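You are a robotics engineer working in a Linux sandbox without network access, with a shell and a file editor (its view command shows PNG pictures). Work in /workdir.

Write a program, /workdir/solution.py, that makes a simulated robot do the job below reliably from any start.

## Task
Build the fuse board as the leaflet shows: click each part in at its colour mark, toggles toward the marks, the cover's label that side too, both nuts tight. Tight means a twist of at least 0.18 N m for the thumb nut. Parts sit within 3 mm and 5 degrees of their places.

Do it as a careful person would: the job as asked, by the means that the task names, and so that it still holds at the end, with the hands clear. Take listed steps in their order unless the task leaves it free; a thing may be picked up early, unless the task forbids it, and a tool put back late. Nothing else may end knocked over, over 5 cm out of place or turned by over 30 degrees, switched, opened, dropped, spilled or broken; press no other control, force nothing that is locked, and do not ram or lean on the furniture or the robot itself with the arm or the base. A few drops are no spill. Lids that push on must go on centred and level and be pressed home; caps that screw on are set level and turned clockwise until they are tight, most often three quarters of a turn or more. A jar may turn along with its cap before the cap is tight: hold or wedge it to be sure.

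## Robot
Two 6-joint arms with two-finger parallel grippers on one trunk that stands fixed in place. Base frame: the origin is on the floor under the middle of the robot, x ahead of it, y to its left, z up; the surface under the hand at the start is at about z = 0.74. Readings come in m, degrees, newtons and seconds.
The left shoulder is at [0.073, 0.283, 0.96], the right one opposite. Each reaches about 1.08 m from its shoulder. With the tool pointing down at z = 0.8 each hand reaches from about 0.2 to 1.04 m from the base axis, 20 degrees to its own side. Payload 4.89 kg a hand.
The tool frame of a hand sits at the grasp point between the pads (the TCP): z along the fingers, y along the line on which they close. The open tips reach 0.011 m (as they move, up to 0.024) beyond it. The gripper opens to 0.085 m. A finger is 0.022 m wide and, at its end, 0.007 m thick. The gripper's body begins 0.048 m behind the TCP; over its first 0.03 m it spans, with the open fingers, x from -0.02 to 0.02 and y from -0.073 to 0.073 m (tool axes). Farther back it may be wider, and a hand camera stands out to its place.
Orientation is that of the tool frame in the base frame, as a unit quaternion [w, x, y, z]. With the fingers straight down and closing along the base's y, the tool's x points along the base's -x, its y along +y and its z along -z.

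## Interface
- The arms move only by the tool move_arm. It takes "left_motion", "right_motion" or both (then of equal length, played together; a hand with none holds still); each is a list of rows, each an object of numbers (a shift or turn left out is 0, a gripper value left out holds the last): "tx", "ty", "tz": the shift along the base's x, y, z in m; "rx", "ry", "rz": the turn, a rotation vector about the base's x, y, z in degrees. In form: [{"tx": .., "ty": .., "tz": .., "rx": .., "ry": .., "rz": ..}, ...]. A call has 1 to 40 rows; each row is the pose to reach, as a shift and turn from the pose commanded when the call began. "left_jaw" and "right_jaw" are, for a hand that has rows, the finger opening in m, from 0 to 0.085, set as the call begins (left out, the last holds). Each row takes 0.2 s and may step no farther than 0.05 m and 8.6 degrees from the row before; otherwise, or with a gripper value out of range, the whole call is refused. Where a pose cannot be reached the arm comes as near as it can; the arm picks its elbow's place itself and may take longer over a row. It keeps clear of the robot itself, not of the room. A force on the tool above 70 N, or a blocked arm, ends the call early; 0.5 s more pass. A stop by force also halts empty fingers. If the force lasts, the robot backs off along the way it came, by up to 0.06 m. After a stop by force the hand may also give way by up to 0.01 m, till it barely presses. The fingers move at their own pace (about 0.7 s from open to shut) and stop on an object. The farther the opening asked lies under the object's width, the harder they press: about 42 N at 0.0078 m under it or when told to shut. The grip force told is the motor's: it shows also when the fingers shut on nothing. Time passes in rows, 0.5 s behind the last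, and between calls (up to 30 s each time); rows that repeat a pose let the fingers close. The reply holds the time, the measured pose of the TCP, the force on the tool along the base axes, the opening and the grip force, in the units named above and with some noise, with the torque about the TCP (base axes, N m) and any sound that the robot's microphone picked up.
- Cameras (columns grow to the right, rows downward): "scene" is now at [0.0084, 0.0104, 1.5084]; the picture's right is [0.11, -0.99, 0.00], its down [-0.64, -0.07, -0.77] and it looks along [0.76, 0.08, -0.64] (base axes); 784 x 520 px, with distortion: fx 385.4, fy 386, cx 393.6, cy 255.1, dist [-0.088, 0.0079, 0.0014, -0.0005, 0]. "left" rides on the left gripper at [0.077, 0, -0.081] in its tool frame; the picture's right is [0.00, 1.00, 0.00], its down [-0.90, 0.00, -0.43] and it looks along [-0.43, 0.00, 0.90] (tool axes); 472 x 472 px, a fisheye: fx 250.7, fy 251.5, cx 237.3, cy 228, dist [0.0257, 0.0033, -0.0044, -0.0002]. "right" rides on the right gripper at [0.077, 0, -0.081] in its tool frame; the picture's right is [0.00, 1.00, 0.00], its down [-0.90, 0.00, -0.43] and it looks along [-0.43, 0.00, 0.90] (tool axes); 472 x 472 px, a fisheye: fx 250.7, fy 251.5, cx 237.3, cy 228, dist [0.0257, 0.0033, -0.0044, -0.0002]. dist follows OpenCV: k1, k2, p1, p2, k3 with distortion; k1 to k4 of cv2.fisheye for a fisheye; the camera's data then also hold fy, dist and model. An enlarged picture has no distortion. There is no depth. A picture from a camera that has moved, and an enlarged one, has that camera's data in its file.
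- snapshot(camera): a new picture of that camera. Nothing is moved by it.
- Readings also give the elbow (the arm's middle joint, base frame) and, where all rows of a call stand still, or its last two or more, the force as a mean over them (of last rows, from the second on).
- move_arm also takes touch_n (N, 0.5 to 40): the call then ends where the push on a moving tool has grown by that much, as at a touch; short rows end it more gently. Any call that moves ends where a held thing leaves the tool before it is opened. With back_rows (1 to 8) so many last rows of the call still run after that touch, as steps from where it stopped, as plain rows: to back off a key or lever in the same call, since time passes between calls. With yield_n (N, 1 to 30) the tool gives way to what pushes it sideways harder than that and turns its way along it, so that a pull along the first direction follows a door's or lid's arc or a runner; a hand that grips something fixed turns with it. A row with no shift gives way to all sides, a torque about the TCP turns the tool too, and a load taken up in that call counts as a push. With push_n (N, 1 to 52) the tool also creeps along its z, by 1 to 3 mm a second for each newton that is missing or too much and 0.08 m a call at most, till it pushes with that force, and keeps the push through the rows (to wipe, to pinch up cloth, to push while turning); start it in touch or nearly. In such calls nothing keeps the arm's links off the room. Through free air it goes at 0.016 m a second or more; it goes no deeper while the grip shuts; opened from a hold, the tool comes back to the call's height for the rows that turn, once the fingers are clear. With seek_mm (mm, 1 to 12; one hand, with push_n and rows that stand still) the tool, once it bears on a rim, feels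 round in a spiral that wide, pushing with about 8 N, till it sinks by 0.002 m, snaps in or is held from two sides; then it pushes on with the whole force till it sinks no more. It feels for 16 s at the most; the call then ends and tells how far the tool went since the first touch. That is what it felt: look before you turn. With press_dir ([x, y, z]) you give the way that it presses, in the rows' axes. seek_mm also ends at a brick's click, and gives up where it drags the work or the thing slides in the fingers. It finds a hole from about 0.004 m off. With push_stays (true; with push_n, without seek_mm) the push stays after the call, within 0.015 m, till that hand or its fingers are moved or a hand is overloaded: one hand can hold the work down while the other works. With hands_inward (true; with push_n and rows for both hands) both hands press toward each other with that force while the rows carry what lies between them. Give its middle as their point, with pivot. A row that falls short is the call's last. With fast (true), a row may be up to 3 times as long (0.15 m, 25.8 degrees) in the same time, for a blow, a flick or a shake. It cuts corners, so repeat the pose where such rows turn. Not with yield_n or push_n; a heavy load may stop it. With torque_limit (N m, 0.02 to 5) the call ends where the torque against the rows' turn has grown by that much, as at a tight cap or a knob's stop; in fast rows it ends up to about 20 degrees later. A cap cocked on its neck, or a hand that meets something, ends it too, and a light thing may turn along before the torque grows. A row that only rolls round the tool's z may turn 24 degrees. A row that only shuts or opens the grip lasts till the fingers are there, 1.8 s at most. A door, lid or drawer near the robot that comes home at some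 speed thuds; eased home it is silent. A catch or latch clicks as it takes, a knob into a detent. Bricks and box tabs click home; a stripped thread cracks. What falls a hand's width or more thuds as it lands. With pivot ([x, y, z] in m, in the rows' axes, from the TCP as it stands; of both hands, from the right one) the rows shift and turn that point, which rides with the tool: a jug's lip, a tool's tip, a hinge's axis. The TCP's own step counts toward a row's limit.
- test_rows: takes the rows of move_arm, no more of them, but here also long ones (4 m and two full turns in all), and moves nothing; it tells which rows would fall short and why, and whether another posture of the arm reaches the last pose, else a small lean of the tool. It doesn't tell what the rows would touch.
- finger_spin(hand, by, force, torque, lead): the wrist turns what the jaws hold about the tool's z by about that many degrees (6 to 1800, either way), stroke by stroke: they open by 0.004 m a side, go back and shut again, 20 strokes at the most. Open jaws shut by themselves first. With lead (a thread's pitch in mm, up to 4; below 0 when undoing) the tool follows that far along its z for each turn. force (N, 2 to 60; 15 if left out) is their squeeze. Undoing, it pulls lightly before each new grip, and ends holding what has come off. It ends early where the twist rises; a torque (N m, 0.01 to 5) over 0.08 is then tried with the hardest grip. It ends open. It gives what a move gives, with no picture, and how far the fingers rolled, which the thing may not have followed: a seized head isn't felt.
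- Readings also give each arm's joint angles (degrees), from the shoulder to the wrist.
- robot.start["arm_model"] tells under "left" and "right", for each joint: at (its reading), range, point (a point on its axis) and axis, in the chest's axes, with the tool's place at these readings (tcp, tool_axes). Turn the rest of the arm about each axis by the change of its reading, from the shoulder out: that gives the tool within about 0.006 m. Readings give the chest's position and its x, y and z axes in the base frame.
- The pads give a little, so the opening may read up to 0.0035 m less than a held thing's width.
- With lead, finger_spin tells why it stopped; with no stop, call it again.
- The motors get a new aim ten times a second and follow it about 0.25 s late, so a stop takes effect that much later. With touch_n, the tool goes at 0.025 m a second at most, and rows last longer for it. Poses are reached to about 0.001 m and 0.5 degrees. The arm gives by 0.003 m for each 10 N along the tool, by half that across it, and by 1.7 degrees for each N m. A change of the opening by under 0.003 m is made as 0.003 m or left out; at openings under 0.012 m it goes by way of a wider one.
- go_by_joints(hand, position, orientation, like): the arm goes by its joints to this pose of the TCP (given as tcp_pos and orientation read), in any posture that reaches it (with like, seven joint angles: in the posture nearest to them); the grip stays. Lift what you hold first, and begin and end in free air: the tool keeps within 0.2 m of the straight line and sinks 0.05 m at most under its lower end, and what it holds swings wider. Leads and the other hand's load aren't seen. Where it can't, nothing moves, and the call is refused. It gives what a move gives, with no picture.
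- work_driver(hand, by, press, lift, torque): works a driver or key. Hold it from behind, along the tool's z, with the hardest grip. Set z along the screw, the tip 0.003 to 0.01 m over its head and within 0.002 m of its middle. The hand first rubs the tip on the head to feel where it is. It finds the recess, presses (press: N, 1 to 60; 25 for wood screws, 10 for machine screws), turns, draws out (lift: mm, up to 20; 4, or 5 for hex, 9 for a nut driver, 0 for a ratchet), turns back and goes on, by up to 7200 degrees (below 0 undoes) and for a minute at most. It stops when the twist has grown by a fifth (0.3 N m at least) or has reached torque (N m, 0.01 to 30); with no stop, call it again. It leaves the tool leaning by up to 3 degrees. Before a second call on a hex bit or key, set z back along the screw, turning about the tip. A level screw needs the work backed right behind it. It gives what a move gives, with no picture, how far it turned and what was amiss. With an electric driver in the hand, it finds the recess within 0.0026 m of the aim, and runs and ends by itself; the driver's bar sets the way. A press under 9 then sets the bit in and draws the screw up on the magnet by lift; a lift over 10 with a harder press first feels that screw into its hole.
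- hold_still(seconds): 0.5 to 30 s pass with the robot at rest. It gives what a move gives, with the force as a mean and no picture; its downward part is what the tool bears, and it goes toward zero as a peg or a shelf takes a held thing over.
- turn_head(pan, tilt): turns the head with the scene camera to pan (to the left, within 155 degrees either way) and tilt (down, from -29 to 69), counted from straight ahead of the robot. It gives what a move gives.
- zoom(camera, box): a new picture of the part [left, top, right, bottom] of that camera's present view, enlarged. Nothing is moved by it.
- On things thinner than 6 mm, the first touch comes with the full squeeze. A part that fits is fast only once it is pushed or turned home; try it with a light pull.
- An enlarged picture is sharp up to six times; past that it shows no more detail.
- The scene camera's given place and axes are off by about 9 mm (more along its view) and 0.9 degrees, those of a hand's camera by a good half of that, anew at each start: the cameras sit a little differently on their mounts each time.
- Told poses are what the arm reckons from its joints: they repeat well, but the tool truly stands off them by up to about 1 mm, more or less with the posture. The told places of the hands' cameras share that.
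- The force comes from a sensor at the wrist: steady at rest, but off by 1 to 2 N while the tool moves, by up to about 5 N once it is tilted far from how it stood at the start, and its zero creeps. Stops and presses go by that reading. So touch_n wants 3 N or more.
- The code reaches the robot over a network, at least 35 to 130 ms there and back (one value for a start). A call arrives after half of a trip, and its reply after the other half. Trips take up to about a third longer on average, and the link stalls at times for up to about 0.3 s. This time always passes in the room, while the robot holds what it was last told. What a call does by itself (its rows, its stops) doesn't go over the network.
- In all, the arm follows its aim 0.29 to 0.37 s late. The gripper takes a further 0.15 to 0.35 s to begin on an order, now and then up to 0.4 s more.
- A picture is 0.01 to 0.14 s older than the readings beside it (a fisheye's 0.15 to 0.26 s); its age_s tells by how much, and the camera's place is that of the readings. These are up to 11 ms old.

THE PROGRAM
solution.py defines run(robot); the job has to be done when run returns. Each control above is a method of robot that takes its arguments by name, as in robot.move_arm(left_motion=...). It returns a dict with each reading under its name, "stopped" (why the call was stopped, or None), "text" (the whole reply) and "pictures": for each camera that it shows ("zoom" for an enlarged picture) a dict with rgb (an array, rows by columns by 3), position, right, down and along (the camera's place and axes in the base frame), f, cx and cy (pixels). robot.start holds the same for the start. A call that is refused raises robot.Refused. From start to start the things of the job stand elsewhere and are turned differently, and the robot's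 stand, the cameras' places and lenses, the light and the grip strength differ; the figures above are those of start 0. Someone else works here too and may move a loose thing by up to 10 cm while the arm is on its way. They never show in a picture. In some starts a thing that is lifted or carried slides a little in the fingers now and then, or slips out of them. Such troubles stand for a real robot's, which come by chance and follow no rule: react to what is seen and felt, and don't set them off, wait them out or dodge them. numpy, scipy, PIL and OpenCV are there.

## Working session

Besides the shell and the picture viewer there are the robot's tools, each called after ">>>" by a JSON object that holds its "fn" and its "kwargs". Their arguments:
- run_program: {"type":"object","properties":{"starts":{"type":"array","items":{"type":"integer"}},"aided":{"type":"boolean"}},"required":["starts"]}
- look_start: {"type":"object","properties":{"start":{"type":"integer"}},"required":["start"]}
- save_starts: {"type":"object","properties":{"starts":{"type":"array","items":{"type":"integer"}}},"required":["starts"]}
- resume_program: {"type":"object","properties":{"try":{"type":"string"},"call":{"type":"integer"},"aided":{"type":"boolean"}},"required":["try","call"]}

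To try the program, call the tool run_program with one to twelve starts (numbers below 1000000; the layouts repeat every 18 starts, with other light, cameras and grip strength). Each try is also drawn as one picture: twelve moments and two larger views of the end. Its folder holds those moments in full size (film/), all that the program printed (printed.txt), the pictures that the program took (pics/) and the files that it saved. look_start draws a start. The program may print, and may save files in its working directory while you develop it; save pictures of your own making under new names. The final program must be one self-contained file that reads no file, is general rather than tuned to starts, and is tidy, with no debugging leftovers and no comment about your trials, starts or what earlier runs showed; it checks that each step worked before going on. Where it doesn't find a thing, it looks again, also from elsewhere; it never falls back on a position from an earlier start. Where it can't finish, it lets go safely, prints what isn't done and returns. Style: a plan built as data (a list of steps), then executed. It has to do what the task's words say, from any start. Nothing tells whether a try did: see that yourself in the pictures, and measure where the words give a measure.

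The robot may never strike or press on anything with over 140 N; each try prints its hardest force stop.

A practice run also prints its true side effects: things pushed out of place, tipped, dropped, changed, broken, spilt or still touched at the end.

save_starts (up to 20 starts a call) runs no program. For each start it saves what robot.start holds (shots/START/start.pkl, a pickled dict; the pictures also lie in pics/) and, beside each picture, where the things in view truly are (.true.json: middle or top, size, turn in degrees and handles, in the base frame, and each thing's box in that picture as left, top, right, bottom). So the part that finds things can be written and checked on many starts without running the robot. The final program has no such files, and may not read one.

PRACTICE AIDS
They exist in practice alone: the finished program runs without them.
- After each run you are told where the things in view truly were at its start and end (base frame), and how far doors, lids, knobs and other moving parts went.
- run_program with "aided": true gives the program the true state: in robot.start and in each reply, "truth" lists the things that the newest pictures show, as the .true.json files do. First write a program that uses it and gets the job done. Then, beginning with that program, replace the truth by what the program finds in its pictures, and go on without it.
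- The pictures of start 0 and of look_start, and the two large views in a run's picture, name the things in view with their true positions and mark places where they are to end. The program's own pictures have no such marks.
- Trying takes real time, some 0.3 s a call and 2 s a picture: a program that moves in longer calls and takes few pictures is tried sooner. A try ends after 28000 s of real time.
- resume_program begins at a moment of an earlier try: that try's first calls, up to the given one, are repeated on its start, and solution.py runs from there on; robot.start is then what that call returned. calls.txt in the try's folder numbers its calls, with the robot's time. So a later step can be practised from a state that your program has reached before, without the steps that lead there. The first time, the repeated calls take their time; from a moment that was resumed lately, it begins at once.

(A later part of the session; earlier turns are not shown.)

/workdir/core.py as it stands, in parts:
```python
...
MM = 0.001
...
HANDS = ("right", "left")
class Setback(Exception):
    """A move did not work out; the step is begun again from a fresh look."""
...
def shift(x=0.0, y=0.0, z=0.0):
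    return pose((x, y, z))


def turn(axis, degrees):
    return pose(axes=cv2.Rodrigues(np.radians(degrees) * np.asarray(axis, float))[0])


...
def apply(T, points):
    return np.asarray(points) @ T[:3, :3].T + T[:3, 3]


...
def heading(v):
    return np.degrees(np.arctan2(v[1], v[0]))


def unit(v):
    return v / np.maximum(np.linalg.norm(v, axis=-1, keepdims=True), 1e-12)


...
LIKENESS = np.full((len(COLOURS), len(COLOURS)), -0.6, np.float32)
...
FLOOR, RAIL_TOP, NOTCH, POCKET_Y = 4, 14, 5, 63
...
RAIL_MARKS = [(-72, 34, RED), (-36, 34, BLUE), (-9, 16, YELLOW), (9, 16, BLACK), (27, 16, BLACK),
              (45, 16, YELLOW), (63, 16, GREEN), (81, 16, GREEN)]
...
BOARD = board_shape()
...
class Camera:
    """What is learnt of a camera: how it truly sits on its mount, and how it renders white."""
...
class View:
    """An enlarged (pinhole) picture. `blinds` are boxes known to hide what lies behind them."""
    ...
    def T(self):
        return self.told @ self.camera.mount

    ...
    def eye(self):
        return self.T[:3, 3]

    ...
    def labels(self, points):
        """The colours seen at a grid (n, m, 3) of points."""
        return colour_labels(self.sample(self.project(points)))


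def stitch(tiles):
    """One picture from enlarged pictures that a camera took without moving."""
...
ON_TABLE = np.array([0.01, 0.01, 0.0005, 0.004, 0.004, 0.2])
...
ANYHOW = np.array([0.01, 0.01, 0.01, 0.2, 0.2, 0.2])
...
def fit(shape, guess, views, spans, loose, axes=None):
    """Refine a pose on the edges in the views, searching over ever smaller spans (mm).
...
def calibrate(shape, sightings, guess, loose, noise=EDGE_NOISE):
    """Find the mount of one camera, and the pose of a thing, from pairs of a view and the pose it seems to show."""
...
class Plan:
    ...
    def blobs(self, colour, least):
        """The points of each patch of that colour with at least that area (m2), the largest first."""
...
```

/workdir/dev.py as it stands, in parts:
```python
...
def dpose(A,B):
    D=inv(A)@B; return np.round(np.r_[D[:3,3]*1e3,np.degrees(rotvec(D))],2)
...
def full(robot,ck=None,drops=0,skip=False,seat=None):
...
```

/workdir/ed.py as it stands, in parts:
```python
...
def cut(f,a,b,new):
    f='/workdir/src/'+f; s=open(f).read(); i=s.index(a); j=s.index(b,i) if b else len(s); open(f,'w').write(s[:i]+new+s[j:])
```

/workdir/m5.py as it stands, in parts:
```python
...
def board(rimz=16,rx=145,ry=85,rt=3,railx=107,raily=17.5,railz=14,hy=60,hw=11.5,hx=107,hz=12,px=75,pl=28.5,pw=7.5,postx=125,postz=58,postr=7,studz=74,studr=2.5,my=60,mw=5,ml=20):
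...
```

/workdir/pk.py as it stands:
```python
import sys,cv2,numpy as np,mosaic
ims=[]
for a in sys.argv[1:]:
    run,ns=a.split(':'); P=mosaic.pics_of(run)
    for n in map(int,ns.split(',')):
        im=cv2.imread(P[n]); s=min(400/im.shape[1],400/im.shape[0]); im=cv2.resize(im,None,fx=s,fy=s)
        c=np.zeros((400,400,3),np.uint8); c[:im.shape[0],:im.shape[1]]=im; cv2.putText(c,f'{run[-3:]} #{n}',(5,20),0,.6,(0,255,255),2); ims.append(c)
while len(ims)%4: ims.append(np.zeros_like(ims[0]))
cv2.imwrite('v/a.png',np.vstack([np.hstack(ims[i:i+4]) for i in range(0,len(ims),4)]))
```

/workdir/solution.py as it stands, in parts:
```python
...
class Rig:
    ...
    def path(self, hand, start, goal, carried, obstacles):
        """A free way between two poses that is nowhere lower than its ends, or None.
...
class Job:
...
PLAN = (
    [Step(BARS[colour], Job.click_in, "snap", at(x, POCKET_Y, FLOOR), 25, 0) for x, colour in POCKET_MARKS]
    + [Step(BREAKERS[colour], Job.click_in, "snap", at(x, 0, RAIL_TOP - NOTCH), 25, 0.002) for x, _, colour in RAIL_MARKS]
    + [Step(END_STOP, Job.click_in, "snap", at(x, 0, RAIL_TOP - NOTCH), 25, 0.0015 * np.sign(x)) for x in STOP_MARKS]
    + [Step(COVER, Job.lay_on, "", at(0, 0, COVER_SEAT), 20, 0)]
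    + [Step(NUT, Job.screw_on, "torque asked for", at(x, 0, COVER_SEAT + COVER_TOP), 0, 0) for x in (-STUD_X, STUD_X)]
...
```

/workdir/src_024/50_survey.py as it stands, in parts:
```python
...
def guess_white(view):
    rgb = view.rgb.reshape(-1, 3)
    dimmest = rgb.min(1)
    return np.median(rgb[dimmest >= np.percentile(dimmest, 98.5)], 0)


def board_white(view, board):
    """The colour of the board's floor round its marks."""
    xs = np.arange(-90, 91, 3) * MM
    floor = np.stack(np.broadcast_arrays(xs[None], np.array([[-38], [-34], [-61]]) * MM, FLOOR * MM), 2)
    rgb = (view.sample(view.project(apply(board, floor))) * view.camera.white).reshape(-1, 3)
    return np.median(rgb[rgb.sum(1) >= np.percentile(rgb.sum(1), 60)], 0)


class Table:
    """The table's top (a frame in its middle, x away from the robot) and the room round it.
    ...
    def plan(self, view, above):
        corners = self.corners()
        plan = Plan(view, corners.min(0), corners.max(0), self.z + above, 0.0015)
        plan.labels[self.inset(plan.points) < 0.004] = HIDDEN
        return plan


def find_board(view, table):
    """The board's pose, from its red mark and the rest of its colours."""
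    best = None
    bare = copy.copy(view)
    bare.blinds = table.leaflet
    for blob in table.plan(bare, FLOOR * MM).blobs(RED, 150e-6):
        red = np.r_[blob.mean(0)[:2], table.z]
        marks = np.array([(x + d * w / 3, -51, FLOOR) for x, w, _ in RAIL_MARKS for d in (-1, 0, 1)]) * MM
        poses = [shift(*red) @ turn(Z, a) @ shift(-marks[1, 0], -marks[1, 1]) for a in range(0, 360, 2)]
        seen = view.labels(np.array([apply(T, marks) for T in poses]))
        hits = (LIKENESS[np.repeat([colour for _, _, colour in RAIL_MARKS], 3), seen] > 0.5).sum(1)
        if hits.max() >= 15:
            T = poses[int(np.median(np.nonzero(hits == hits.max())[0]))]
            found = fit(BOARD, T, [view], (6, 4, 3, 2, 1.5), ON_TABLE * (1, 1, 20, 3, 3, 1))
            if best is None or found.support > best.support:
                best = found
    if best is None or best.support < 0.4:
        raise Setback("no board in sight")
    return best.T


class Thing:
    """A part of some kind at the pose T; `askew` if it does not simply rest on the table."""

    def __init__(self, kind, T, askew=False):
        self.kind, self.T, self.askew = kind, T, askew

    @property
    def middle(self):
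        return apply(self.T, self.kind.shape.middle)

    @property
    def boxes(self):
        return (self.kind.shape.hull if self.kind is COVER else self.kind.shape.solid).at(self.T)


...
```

View /workdir/v/a.png

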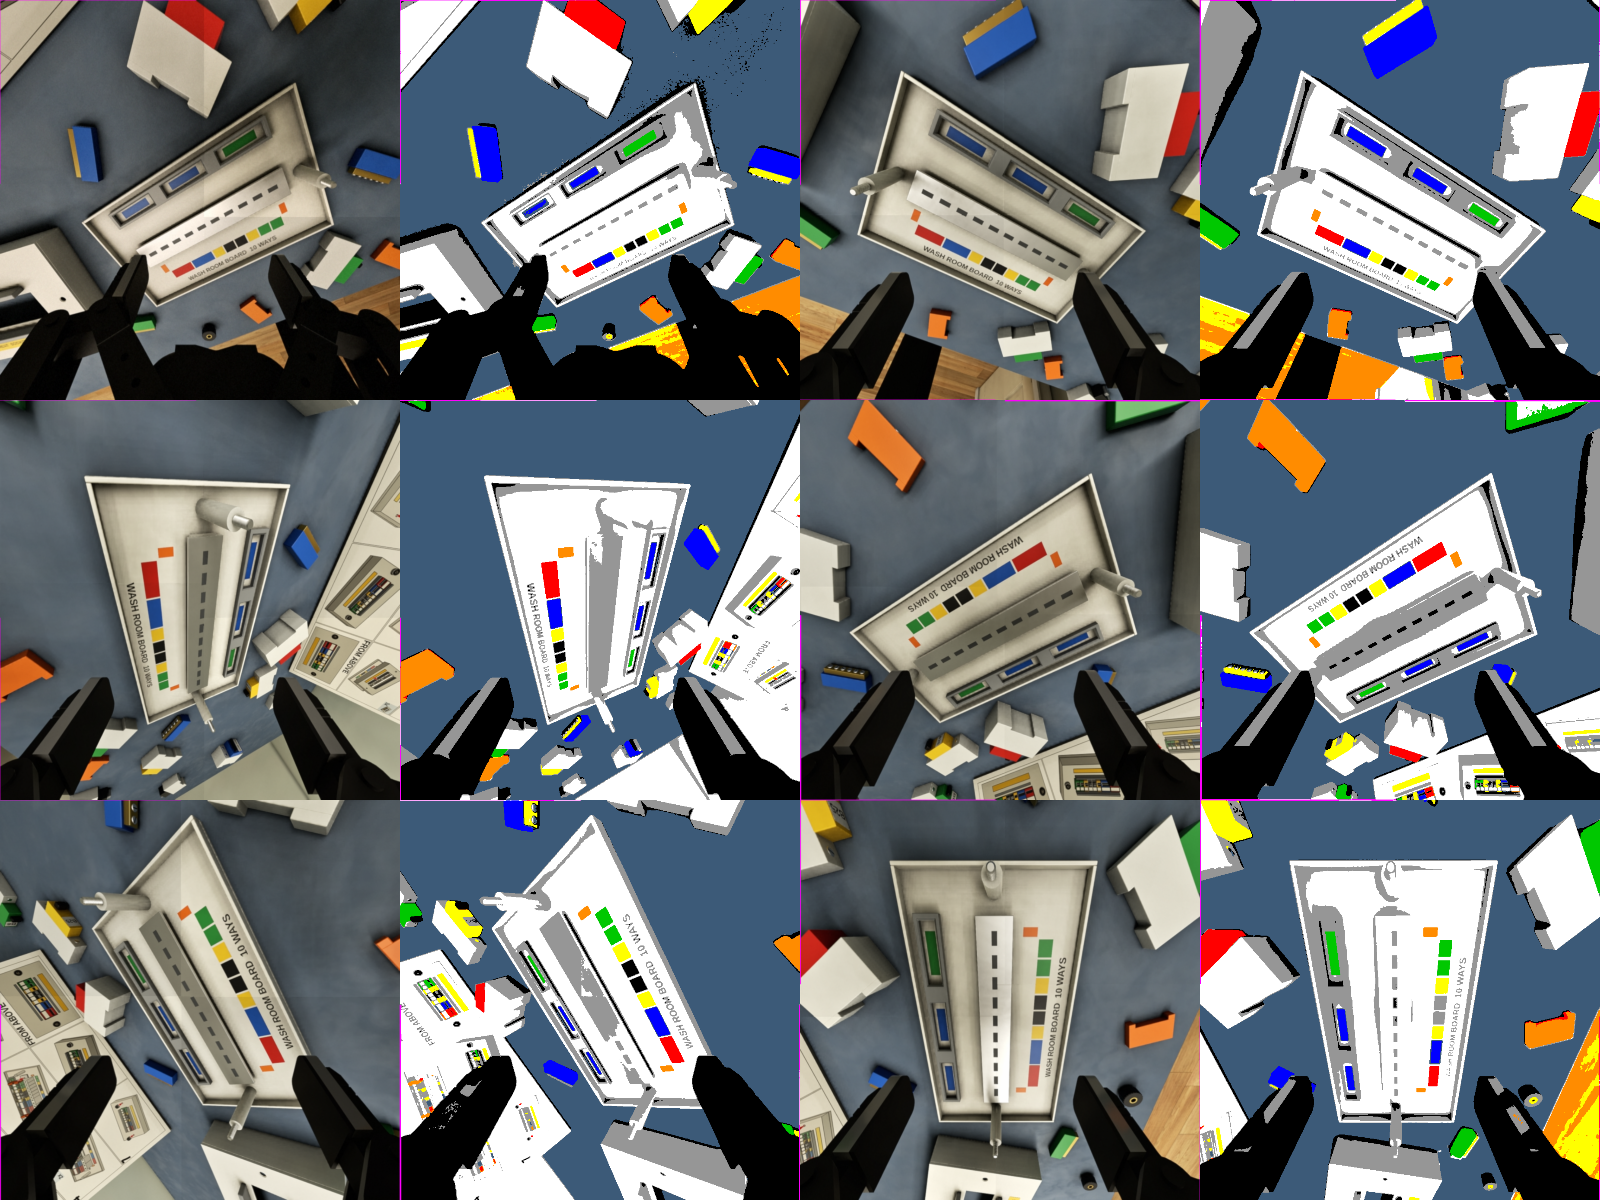

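```bash
cd /workdir && python3 - <<'E'
from ed import *
cut('50_survey.py','def find_board(view, table):','class Thing:','''def find_board(view, table):
    """The board's pose, from its red mark and the rest of its colours.

    A camera that is not calibrated yet sees it nearer or farther than it is.
    """
    marks = np.array([(x + d * w / 3, -51, FLOOR) for x, w, _ in RAIL_MARKS for d in (-1, 0, 1)]) * MM
    colours = np.repeat([colour for _, _, colour in RAIL_MARKS], 3)
    turns = np.array([turn(Z, angle) @ shift(*-marks[1]) for angle in np.arange(-180, 180, 1.5)])
    bare, fits = copy.copy(view), []
    bare.blinds = table.leaflet
    for blob, error in itertools.product(table.plan(bare, FLOOR * MM).blobs(RED, 120e-6), np.arange(-5, 6) * 0.007):
        poses = shift(*(blob.mean(0) + error * unit(blob.mean(0) - view.eye))) @ turns
        hits = (LIKENESS[colours, view.labels(np.array([apply(T, marks) for T in poses]))] > 0.5).sum(1)
        if hits.max() >= 15:
            likeliest = poses[hits == hits.max()]
            fits.append(fit(BOARD, likeliest[len(likeliest) // 2], [view], (6, 4, 3, 2, 1.5), ON_TABLE * (1, 1, 20, 5, 5, 1)))
    best = max(fits, key=lambda f: f.support, default=None)
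    if best is None or best.support < 0.4:
        raise Setback("no board in sight")
    return best.T


''')
E
python3 build.py && cat > t35.py <<'E'
from dev import *
import json,glob,time
run='024_start198'
def pic(n,kind='zoom'):
    d=json.load(open(f'runs/{run}/pics/{n:03}_{kind}.json')); d['rgb']=cv2.imread(f'runs/{run}/pics/{n:03}_{kind}.png')[...,::-1]; return d
def view(ns,cam): return View(stitch([pic(n) for n in ns]),cam)
scene,left,right=Camera('scene'),Camera('left'),Camera('right')
wide=view([6],scene); scene.white=guess_white(wide); table=Table(wide,.74)
t=time.time(); print(find_board(view(range(7,13),scene),table)[:3,3],time.time()-t)
for cam,starts in ((right,(15,20,26,31,37,42)),(left,(50,55,61,66,72,77))):
  S=[]
  for a in starts:
    v=view(range(a,a+4),cam)
    if cam.white is None: cam.white=guess_white(v)
    t=time.time()
    try: T=find_board(v,table)
    except Setback as e: print(e); continue
    f=fit(BOARD,T,[v],(2,1.5,1),ANYHOW); S.append((v,f.T)); print(cam.name,a,f.T[:3,3],round(f.support,2),round(time.time()-t,1))
  cam.white=np.median([board_white(v,T) for v,T in S],0)
  level = shift(*S[0][1][:3, 3]) @ turn(Z, heading(S[0][1][:, 0]))
  f=calibrate(BOARD,S,level,ON_TABLE*(2,2,20,.5,.5,1)); print(f.T[:3,3],f.support,dpose(np.eye(4),cam.mount))
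M=[]
for p in sorted(glob.glob('runs/0[12]*/')):
    c=sorted(glob.glob(p+'ck*.pkl'))
    if not c: continue
    try: job=pickle.load(open(c[0],'rb'))[0]
    except Exception: continue
    print(p[5:],*[dpose(np.eye(4),job.rig.cameras[h].mount).round(1) for h in (*HANDS,'scene')],[round(job.bench.board[h][2,3]*1e3,1) for h in HANDS])
E
python3 t35.py 2>&1 | cut -c1-220 | sed 's/np.float64//g; s/  */ /g'
```

```text
[0.7685 0.0567 0.7364] 0.6144838333129883
right 15 [0.7636 0.0458 0.7259] 0.98 0.3
right 20 [0.7688 0.0536 0.7244] 0.98 0.3
right 26 [0.7667 0.0556 0.7257] 0.96 0.3
right 31 [0.7811 0.0556 0.7308] 0.97 0.3
right 37 [0.7772 0.0486 0.7259] 0.96 0.3
right 42 [0.7784 0.046 0.7271] 0.94 0.3
[0.77 0.0491 0.7393] 0.963439404197698 [ -5.8 2.26 -13.89 0.02 -0.06 0.05]
left 50 [0.7717 0.057 0.7595] 0.98 0.3
left 55 [0.7576 0.0603 0.7547] 0.97 0.2
left 61 [0.7627 0.0506 0.7595] 0.98 0.3
left 66 [0.7612 0.0493 0.758 ] 0.95 0.3
left 72 [0.7725 0.0461 0.759 ] 1.0 0.3
left 77 [0.7667 0.0559 0.7594] 0.98 0.3
[0.7689 0.0511 0.7396] 0.9408264462809918 [ 3.13 -1.74 19.88 0.5 0.11 0.11]
010_start0/ [-1.9 -5.1 -4.4 0.6 -0.4 0.3] [ 6.7 -0.3 -6.8 0.1 0.4 -0.3] [ 6.2 -0.4 -1.4 0.2 1.1 0.1] [(740.1), (739.9)]
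012_start0/ [-2. -4.6 -4.8 0.6 -0.4 0.2] [ 6.4 -0.3 -6.4 0.1 0.5 -0.4] [ 6.2 -0.3 -1.3 0.2 1.1 0.1] [(740.3), (739.4)]
012_start1/ [ 1.7 -1.5 6.7 -0.5 -0.5 0.6] [-0.7 -1.2 2.9 -0.2 -0.2 0.1] [ 4.4 2.1 -1.7 -0.3 0.7 0.2] [(740.0), (738.9)]
012_start4/ [-5.2 1.2 -7.4 0. 0.2 0.1] [-1.5 -0.4 -3.7 0.2 -0.5 0.1] [ 1.8 -0.9 1.2 0.1 0.3 0. ] [(740.5), (739.1)]
013_start2/ [-2.3 2.4 -1.4 -0.4 0.1 0.3] [ 2.4 1.7 8.6 0.1 -0.2 -0.2] [ 1.2 -1.4 -1.9 0.4 0.2 -0.1] [(739.9), (739.0)]
013_start4/ [-5.3 1. -7.3 -0. 0.3 -0. ] [-1.1 -0.2 -4.1 0.2 -0.6 0.3] [ 1.7 -0.9 1.1 0.1 0.3 0. ] [(740.4), (739.6)]
013_start6/ [ 2.6 4.2 -1.6 -0.1 -0.2 -0.4] [-2.9 1.2 6.3 0.1 -0.2 0. ] [-2.9 -4.2 0.7 0.7 -0.5 -0.1] [(739.3), (739.9)]
013_start7/ [-5.1 -1.5 7.9 0.6 -0.2 -0.2] [ 9.3 -5.1 -9.5 -0.1 0.3 -0.6] [ 0. -1.4 -1.7 0.3 0. -0.3] [(740.9), (739.8)]
013_start9/ [ 4. 1. -9. -0. -0.5 0.7] [-3.8 4.5 3.7 0.2 0. 0.3] [-3.1 -0.9 0.4 0.2 -0.6 -0.2] [(740.2), (739.3)]
015_start20/ [-4. 2.5 -4.1 -0.1 -0.4 0.1] [-0.4 4.1 3.5 0.2 0.2 -0.4] [ 1. 1.2 1.4 -0.2 0.2 0.2] [(739.6), (738.4)]
015_start22/ [ 3. -2.9 2. -0.5 0.2 -0. ] [-2.7 2.5 -8.4 -0.1 -0.2 0.8] [ 4.9 0.8 0.2 0. 0.8 -0.2] [(739.8), (738.4)]
015_start24/ [ 1.6 -4.8 4.1 -0.2 -0.5 0.4] [ 0. -7.8 -0.4 0.2 0.3 0. ] [ 2.8 1.7 1.7 -0.4 0.5 -0.2] [(739.4), (739.4)]
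015_start29/ [ 1.7 0.5 -1.9 -0.3 -0.2 0.1] [-1.8 2.4 4.8 -0.3 0. 0.2] [ 0.6 0.9 -2.5 -0.1 0.1 -0.2] [(740.6), (739.6)]
015_start33/ [ 7.3 -1.9 -4.8 -0.1 0.4 0. ] [ 0.3 -1.1 7.1 -0.1 0.5 0.4] [ 0.5 0.3 1.9 -0.1 -0. -0.2] [(739.9), (739.0)]
015_start34/ [-3.2 -5. -6.7 0.1 0.2 -0.1] [ 1.2 2. -1.6 -0.4 0.1 0.1] [-2.1 -4. -1.2 0.7 -0.4 -0.2] [(740.1), (739.5)]
016_start40/ [ 1.7 -3.7 2.6 0.2 0.4 0.1] [-5. -1.7 -5.5 0.1 -0.1 0. ] [-2.2 2.4 1.2 -0.6 -0.4 -0. ] [(739.9), (739.9)]
016_start47/ [ 1.9 -3.4 5.2 -0.1 0.1 -0.3] [-2.8 2.8 2.6 -0.6 0.6 -0. ] [-2.8 5.9 0.9 -1. -0.5 0.3] [(739.9), (739.1)]
016_start48/ [ 0.5 1.1 -5.3 -0.2 -0.3 -0.2] [-3.9 6.7 7.8 -0.4 -0.2 -0.4] [ 3.9 -0.8 -0.9 0.2 0.7 0.1] [(740.1), (739.0)]
016_start51/ [-1. -4.3 5.5 0.1 0.6 -0.4] [ 3.1 2.2 -7.2 0.1 0.2 -0.2] [ 3. 0.1 1.7 -0.1 0.4 -0. ] [(740.8), (739.5)]
016_start55/ [-0.2 -2.6 1.4 0.4 -0.5 -0.3] [-1.2 -6.3 9.4 0.3 0.2 0.3] [-4.2 -2.5 -0.5 0.5 -0.7 -0.1] [(740.0), (738.8)]
016_start57/ [-2.4 -4.2 3.3 -0.6 0.1 0. ] [3. 0.3 8.2 0.2 0.1 0. ] [ 2.1 -2.2 -0.3 0.4 0.4 0.2] [(739.8), (739.0)]
022_start59/ [ 0.2 -4.2 -1.9 0.3 -0.5 -0.1] [ 0.3 1.5 -3.6 0.2 0.7 -0.1] [-0.6 -2.9 -1.5 0.6 -0.1 -0.3] [(740.5), (739.2)]
022_start62/ [ -3. 3.6 -10.3 0.2 -0.3 0.1] [ 4.3 -1.9 -5. 0.2 0.1 -0.2] [ 0.9 1.9 0.8 -0.3 0.2 -0.1] [(740.8), (739.7)]
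022_start63/ [-4.1 0.3 -1.1 0.3 0.5 -0.4] [-3.2 -4.1 -5.8 0.1 -0.4 -0.6] [-0.4 -0.9 1.2 0.1 -0.1 -0.3] [(740.1), (739.7)]
022_start66/ [-5.8 5.4 4.6 0.1 0. 0. ] [-2.7 3. 1.6 0.3 -0.3 -0.3] [-1.8 4.1 0.7 -0.8 -0.4 -0.2] [(740.3), (739.5)]
022_start68/ [ 2.3 -3.5 1.6 -0.4 -0.3 0.4] [ 1.4 4.7 2.4 0.4 -0.4 -0. ] [ 1.3 -3.9 1.8 0.5 0.2 -0. ] [(740.9), (739.3)]
022_start71/ [ 9.7 1.3 2.8 0.1 -0.6 -0.2] [ 1.6 -6.4 -3.7 -0.3 -0.4 -0. ] [ 2.4 2.2 -0.4 -0.3 0.4 -0.3] [(739.8), (738.6)]
023_start59/ [ 0.1 -4.3 -1.5 0.3 -0.5 -0.1] [ 0.5 1.5 -3.7 0.2 0.6 -0.1] [-0.6 -2.9 -1.6 0.6 -0.1 -0.3] [(740.1), (739.3)]
023_start68/ [ 2.4 -3.3 1.9 -0.3 -0.3 0.5] [ 1.6 5.1 2.1 0.4 -0.4 -0. ] [ 1.3 -3.9 1.7 0.5 0.2 -0. ] [(740.6), (739.6)]
023_start75/ [ 0.1 -4.5 2.8 0.5 -0.3 -0.1] [ 3.5 -4.6 5. -0.1 0.1 0.1] [ 3.3 -1.2 1.5 0.1 0.6 0.3] [(740.8), (739.1)]
023_start82/ [-1.8 2.2 4. -0. -0.1 -0.4] [-3.6 -1.6 -6.2 0.4 0.4 -0.4] [ 0.6 0.1 -0.1 -0.1 0.1 0.2] [(739.8), (740.0)]
```

```bash
cd /workdir && ls runs/024_start202 runs/024_start202/film; cat seq.py; python3 seq.py 024_start202 80 480 | cut -c1-1500; grep -l "0.785" -r runs/*/printed.txt | head -3
```

```text
runs/024_start202:
calls.txt
film
film.png
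pics
printed.txt
solution.py

runs/024_start202/film:
00_0s.png
01_34s.png
02_105s.png
03_154s.png
04_262s.png
05_367s.png
06_566s.png
07_788s.png
08_974s.png
09_1139s.png
10_1457s.png
11_1693s.png
"""compact call sequence of a run, with the camera place of each look"""
import sys,json,glob,re,numpy as np,mosaic
run=sys.argv[1]; P=mosaic.pics_of(run); out=[]; prev=None
for l in open(f'/workdir/runs/{run}/calls.txt'):
    n,t,_,name=l.split()[:4]; n=int(n)
    if len(sys.argv)>2 and not int(sys.argv[2])<=n<=int(sys.argv[3]): continue
    if name=='zoom':
        if prev!='zoom':
            p=json.load(open(P[n][:-3]+'json'))['position']; out.append(f' [{n}:{"S" if p[2]>1.4 else "H" if p[2]>1.05 else "%.2f,%.2f"%tuple(p[:2])}]')
    else: out.append('.' if name=='move_arm' else name[0].upper())
    prev=name
print(''.join(out))
. [81:H]. [88:H].. [96:H]. [103:H]. [110:S]. [117:0.69,0.14]..... [123:0.53,0.08]..... [129:0.59,0.08]..... [135:0.80,0.13]. [139:0.80,0.13]................ [156:H].. [164:H]. [171:H].. [179:H]. [186:H]. [193:S]. [200:H].. [208:0.97,0.20]. [210:0.78,0.20]. [212:0.88,0.04]. [214:0.86,0.13]. [216:0.88,0.05]....... [224:0.88,0.21]. [230:0.88,0.21]......... [240:0.88,0.20]. [242:0.62,-0.04]..... [248:0.65,0.18]..... [254:0.65,0.13]..... [260:0.80,0.05]. [264:0.80,0.05].......... [275:0.80,0.05]. [277:0.67,0.35]...... [284:0.65,0.18]...... [291:0.65,-0.04]..... [297:0.80,-0.03]. [301:0.80,-0.03]......... [311:0.80,-0.03].. [314:0.87,0.01]..... [320:0.72,0.12]...... [328:0.54,-0.06]..... [334:0.64,0.03]...... [341:0.64,-0.03]..... [347:0.82,0.05]. [351:0.82,0.05]................ [368:0.82,0.05]. [372:0.82,0.05]........ [381:0.82,0.05].. [384:0.89,-0.50]..... [390:0.68,0.01]..... [396:0.61,0.08]..... [402:0.52,0.04]...... [409:0.56,0.05]..... [415:0.82,0.01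]. [421:0.82,0.01]....... [429:0.82,0.01].. [432:0.83,-0.27]..... [438:0.51,0.04]...... [445:0.56,0.04]..... [451:0.82,-0.02]. [457:0.82,-0.02]............... [473:0.82,-0.02]. [479:0.82,-0.02].
runs/005_start0/printed.txt
runs/010_start0/printed.txt
runs/012_start0/printed.txt
```

```bash
cd /workdir && sed -n '139,156p;222,242p' runs/024_start202/calls.txt | tr '\n' ';'; echo; sed -n '451,481p' runs/024_start202/calls.txt | tr '\n' ';'; echo; python3 pk.py 024_start202:135,139,208,212,224,230,240,451,457,473,479,421
```

```text
139 144.2 s zoom;140 145.6 s move_arm;141 147.3 s move_arm;142 148.9 s move_arm;143 150.6 s move_arm;144 152.3 s move_arm;145 154.0 s move_arm;146 155.7 s move_arm;147 157.3 s move_arm;148 159.0 s move_arm;149 160.7 s move_arm;150 162.4 s move_arm;151 164.8 s move_arm;152 165.9 s move_arm;153 167.2 s move_arm;154 168.7 s move_arm;155 170.9 s move_arm;156 171.0 s zoom;222 261.5 s move_arm;223 263.2 s move_arm;224 263.2 s zoom;225 263.3 s zoom;226 263.4 s zoom;227 263.4 s zoom;228 263.5 s zoom;229 267.9 s move_arm;230 268.0 s zoom;231 269.3 s move_arm;232 270.9 s move_arm;233 272.6 s move_arm;234 274.3 s move_arm;235 276.0 s move_arm;236 277.6 s move_arm;237 280.1 s move_arm;238 281.4 s move_arm;239 282.9 s move_arm;240 282.9 s zoom;241 288.5 s move_arm;242 288.6 s zoom;
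451 691.9 s zoom;452 692.0 s zoom;453 692.0 s zoom;454 692.1 s zoom;455 692.2 s zoom;456 696.4 s move_arm;457 696.5 s zoom;458 697.8 s move_arm;459 699.4 s move_arm;460 701.1 s move_arm;461 702.8 s move_arm;462 704.5 s move_arm;463 706.1 s move_arm;464 707.8 s move_arm;465 709.5 s move_arm;466 711.2 s move_arm;467 712.8 s move_arm;468 714.5 s move_arm;469 717.0 s move_arm;470 719.5 s move_arm;471 720.8 s move_arm;472 722.2 s move_arm;473 722.3 s zoom;474 722.4 s zoom;475 722.4 s zoom;476 722.5 s zoom;477 722.7 s zoom;478 727.0 s move_arm;479 727.0 s zoom;480 728.4 s move_arm;481 730.0 s move_arm;
```

View /workdir/v/a.png

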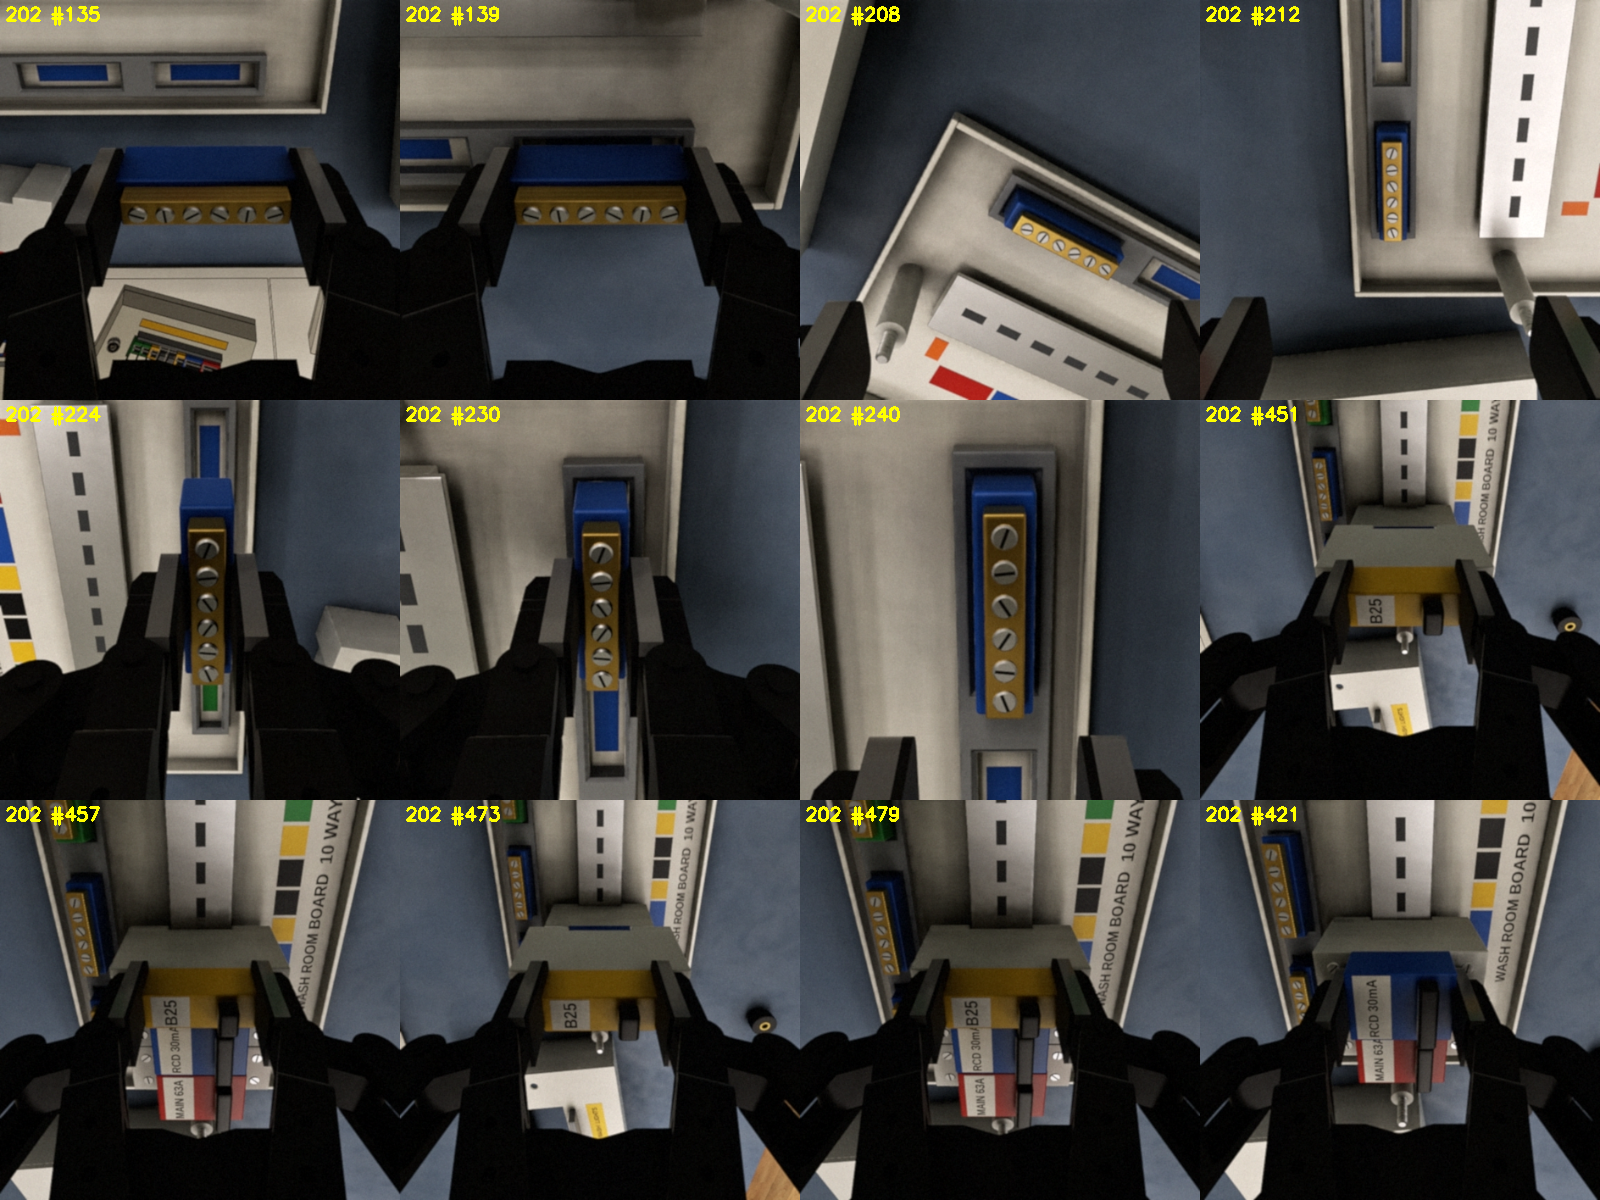

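```bash
cd /workdir && cat sol_batch.py; python3 - <<'E'
import json,glob
print(json.load(open(sorted(glob.glob('/workdir/shots/0/pics/*scene.true.json'))[0]))[:2] if glob.glob('/workdir/shots/0/pics/*scene.true.json') else glob.glob('/workdir/shots/0/*/*'))
E
python3 seq.py 024_start202 479 850 | cut -c1-1500; grep -h "0.785" runs/012_start0/printed.txt | head -3 | cut -c1-300
```

```text
import sys; sys.path.insert(0,'/workdir')
import dev, core
core.ATTEMPTS=5
def run(robot): dev.full(robot,drops=.45,skip=True)
 [479:0.82,-0.02]...... [486:0.82,-0.02].. [489:0.91,-0.31]..... [495:0.64,-0.06]..... [501:0.65,-0.31]. [503:0.66,-0.30]..... [509:0.54,-0.08]..... [515:0.59,-0.08]..... [521:0.82,-0.05]. [527:0.82,-0.05]......... [537:0.82,-0.04]. [539:0.50,0.04]...... [546:0.64,0.01]...... [553:0.64,-0.04]..... [559:0.82,-0.06]. [565:0.82,-0.06]......... [575:0.82,-0.06].. [578:0.67,-0.48]. [580:0.68,-0.47]...... [587:0.51,0.04]..... [593:0.56,0.04]..... [599:0.82,-0.08]. [605:0.82,-0.08]........ [614:0.82,-0.08]. [616:0.94,-0.14]..... [622:0.51,0.04]..... [628:0.56,0.04]..... [634:0.82,-0.10]. [640:0.82,-0.10]........ [649:0.82,-0.10]. [651:0.55,-0.32]. [653:0.55,-0.32]..... [659:0.62,0.06]...... [666:0.58,0.10]..... [672:0.82,-0.12]. [678:0.82,-0.12]......... [688:0.82,-0.11].. [691:0.85,-0.30]..... [697:0.65,-0.01]...... [704:0.64,0.14]..... [710:0.82,0.24]. [716:0.82,0.24]......... [726:0.82,0.24].. [729:0.75,-0.26]..... [735:0.51,0.05]..... [741:0.55,0.05]..... [747:0.82,-0.14]. [753:0.82,-0.14]......... [763:0.82,-0.14].. [766:0.86,0.46]..... [775:0.82,0.13]. [784:0.82,0.13]...... [794:0.82,0.13]. [799:0.67,0.19]..... [805:0.82,0.26]. [811:0.82,0.26]...FFFF. [820:0.78,0.24].. [823:0.58,0.17]. [825:0.58,0.17]..... [831:0.82,0.00]. [835:0.82,-0.00]...FFFF. [844:0.79,-0.01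].
  #224 t305.7 r344 move_arm right n4 {'touch_n': 5} p[ 0.8332 -0.026   0.7855] F[-0.3 -0.2 -0.2] M[ 0.02 -0.04  0.01] o0.0561  
  #229 t308.4 r349 move_arm right n3 {} p[ 0.8333 -0.026   0.7857] F[ 0.1 -0.2 -0.7] M[0.   0.02 0.  ] o0.0561  
  #294 t416.4 r454 move_arm right n3 {'touch_n': 5} p[ 0.898  -0.3912  0.785 ] F[ 0.  -0.1  0.4] M[0.01 0.02 0.01] o0.0563  Traceback (most recent call last):
  File "<stdin>", line 2, in <module>
KeyError: slice(None, 2, None)
```

```bash
cd /workdir && python3 - <<'E'
import json,glob
d=json.load(open(sorted(glob.glob('/workdir/shots/0/pics/*scene.true.json'))[0])); print(str(d)[:600])
E
cat > sol_log.py <<'E'
import sys; sys.path.insert(0,'/workdir')
import dev, core
def run(robot):
    oi=core.Job.inspect
    def inspect(s,hand,step,seat):
        try: return oi(s,hand,step,seat)
        finally: print('TRUTH',[(t['name'],t['centre']) for t in s.rig.robot.last_truth if step.kind.name in t['name']])
    core.Job.inspect=inspect
    core.PLAN[7:]=[]
    dev.full(robot)
E
cp sol_log.py solution.py
```

```text
{'time_s': 0.0, 'things': [{'name': 'fuse board cover', 'centre': [0.817, 0.399, 0.769], 'size': [0.29, 0.17, 0.059], 'yaw': -103.0, 'tilt': 0, 'foot_top_z': [0.74, 0.799], 'box': [223, 236, 341, 305]}, {'name': 'main switch', 'centre': [0.925, -0.013, 0.758], 'size': [0.036, 0.08, 0.07], 'yaw': -56.0, 'tilt': 90, 'foot_top_z': [0.74, 0.775], 'box': [408, 243, 436, 270]}, {'name': 'trip switch', 'centre': [0.885, -0.409, 0.758], 'size': [0.036, 0.08, 0.07], 'yaw': 57.0, 'tilt': 90, 'foot_top_z': [0.74, 0.775], 'box': [544, 260, 574, 287]}, {'name': 'yellow breaker', 'centre': [0.919, -0.131, 0
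```

>>> {"fn": "run_program", "kwargs": {"starts": [202,198], "aided": true}}

```text
start 202: the program ran to its end; ended at 7157 s after 3699 calls; force stops 0; side effects: none; picture: runs/025_start202/film.png
truly, at the start (base frame, m): fuse board cover middle [0.871, 0.383, 0.769], turned -82.0 degrees; main switch middle [0.978, -0.009, 0.758], turned -10.0 degrees; trip switch middle [0.93, -0.46, 0.758], turned 48.0 degrees; yellow breaker middle [0.702, -0.457, 0.749], turned -138.0 degrees; black breaker middle [1.001, -0.262, 0.749], turned 115.0 degrees; black breaker middle [0.609, -0.321, 0.749], turned 121.0 degrees; yellow breaker middle [0.822, -0.226, 0.749], turned -85.0 degrees; green breaker middle [0.967, -0.146, 0.749], turned 155.0 degrees; green breaker middle [0.633, -0.198, 0.749], turned -124.0 degrees; end stop middle [0.732, -0.268, 0.745], turned 13.0 degrees; thumb nut middle [0.718, 0.252, 0.748], turned 15.0 degrees; end stop middle [0.837, -0.408, 0.745], turned 82.0 degrees; thumb nut middle [0.65, 0.202, 0.748], turned 92.0 degrees; neutral bar middle [0.676, 0.134, 0.747], turned 111.0 degrees; neutral bar middle [0.642, -0.013, 0.747], turned -29.0 degrees; earth bar middle [0.689, 0.321, 0.747], turned -150.0 degrees
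truly, at the end (base frame, m): fuse board cover middle [0.871, 0.383, 0.769], turned -82.0 degrees; main switch middle [0.82, 0.123, 0.784], turned -90.0 degrees; trip switch middle [0.82, 0.087, 0.784], turned -90.0 degrees; yellow breaker middle [0.702, -0.457, 0.749], turned -138.0 degrees; black breaker middle [0.694, -0.232, 0.758], turned -33.0 degrees; black breaker middle [0.686, -0.234, 0.802], turned -89.0 degrees; yellow breaker middle [0.821, 0.059, 0.784], turned -90.0 degrees; green breaker middle [0.967, -0.146, 0.749], turned 155.0 degrees; green breaker middle [0.635, -0.198, 0.749], turned -80.0 degrees; end stop middle [0.737, -0.268, 0.745], turned 3.0 degrees; thumb nut middle [0.718, 0.252, 0.748], turned 15.0 degrees; end stop middle [0.837, -0.408, 0.745], turned 82.0 degrees; thumb nut middle [0.65, 0.202, 0.748], turned 92.0 degrees; neutral bar middle [0.883, 0.126, 0.758], turned 90.0 degrees; neutral bar middle [0.883, 0.05, 0.758], turned 90.0 degrees; earth bar middle [0.883, -0.026, 0.758], turned 90.0 degrees

start 198: the program ran to its end; ended at 2319 s after 1678 calls; force stops 0; side effects: none; picture: runs/025_start198/film.png
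truly, at the start (base frame, m): fuse board cover middle [0.817, 0.399, 0.769], turned -103.0 degrees; main switch middle [0.925, -0.013, 0.758], turned -56.0 degrees; trip switch middle [0.885, -0.409, 0.758], turned 57.0 degrees; yellow breaker middle [0.919, -0.131, 0.749], turned -169.0 degrees; black breaker middle [0.703, -0.459, 0.749], turned -164.0 degrees; black breaker middle [0.55, -0.288, 0.749], turned -144.0 degrees; yellow breaker middle [0.687, -0.257, 0.749], turned -144.0 degrees; green breaker middle [1.028, -0.231, 0.749], turned 89.0 degrees; green breaker middle [0.618, -0.084, 0.749], turned -138.0 degrees; end stop middle [0.586, -0.165, 0.745], turned 130.0 degrees; thumb nut middle [0.599, 0.352, 0.748], turned -37.0 degrees; end stop middle [0.586, 0.055, 0.745], turned 107.0 degrees; thumb nut middle [0.582, 0.151, 0.748], turned 35.0 degrees; neutral bar middle [0.912, 0.134, 0.747], turned 145.0 degrees; neutral bar middle [0.73, -0.157, 0.747], turned -134.0 degrees; earth bar middle [0.661, 0.25, 0.747], turned -107.0 degrees
truly, at the end (base frame, m): fuse board cover middle [0.818, 0.399, 0.769], turned -103.0 degrees; main switch middle [0.768, 0.123, 0.784], turned -90.0 degrees; trip switch middle [0.768, 0.086, 0.784], turned -90.0 degrees; yellow breaker middle [0.919, -0.131, 0.749], turned -169.0 degrees; black breaker middle [0.769, 0.041, 0.784], turned -90.0 degrees; black breaker middle [0.55, -0.288, 0.749], turned -144.0 degrees; yellow breaker middle [0.768, 0.059, 0.784], turned -90.0 degrees; green breaker middle [1.028, -0.231, 0.749], turned 89.0 degrees; green breaker middle [0.618, -0.084, 0.749], turned -138.0 degrees; end stop middle [0.586, -0.165, 0.745], turned 130.0 degrees; thumb nut middle [0.591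, 0.357, 0.748], turned -32.0 degrees; end stop middle [0.587, 0.057, 0.745], turned 110.0 degrees; thumb nut middle [0.581, 0.152, 0.748], turned 35.0 degrees; neutral bar middle [0.831, 0.05, 0.758], turned 90.0 degrees; neutral bar middle [0.831, 0.126, 0.758], turned 90.0 degrees; earth bar middle [0.832, -0.026, 0.758], turned 90.0 degrees
```

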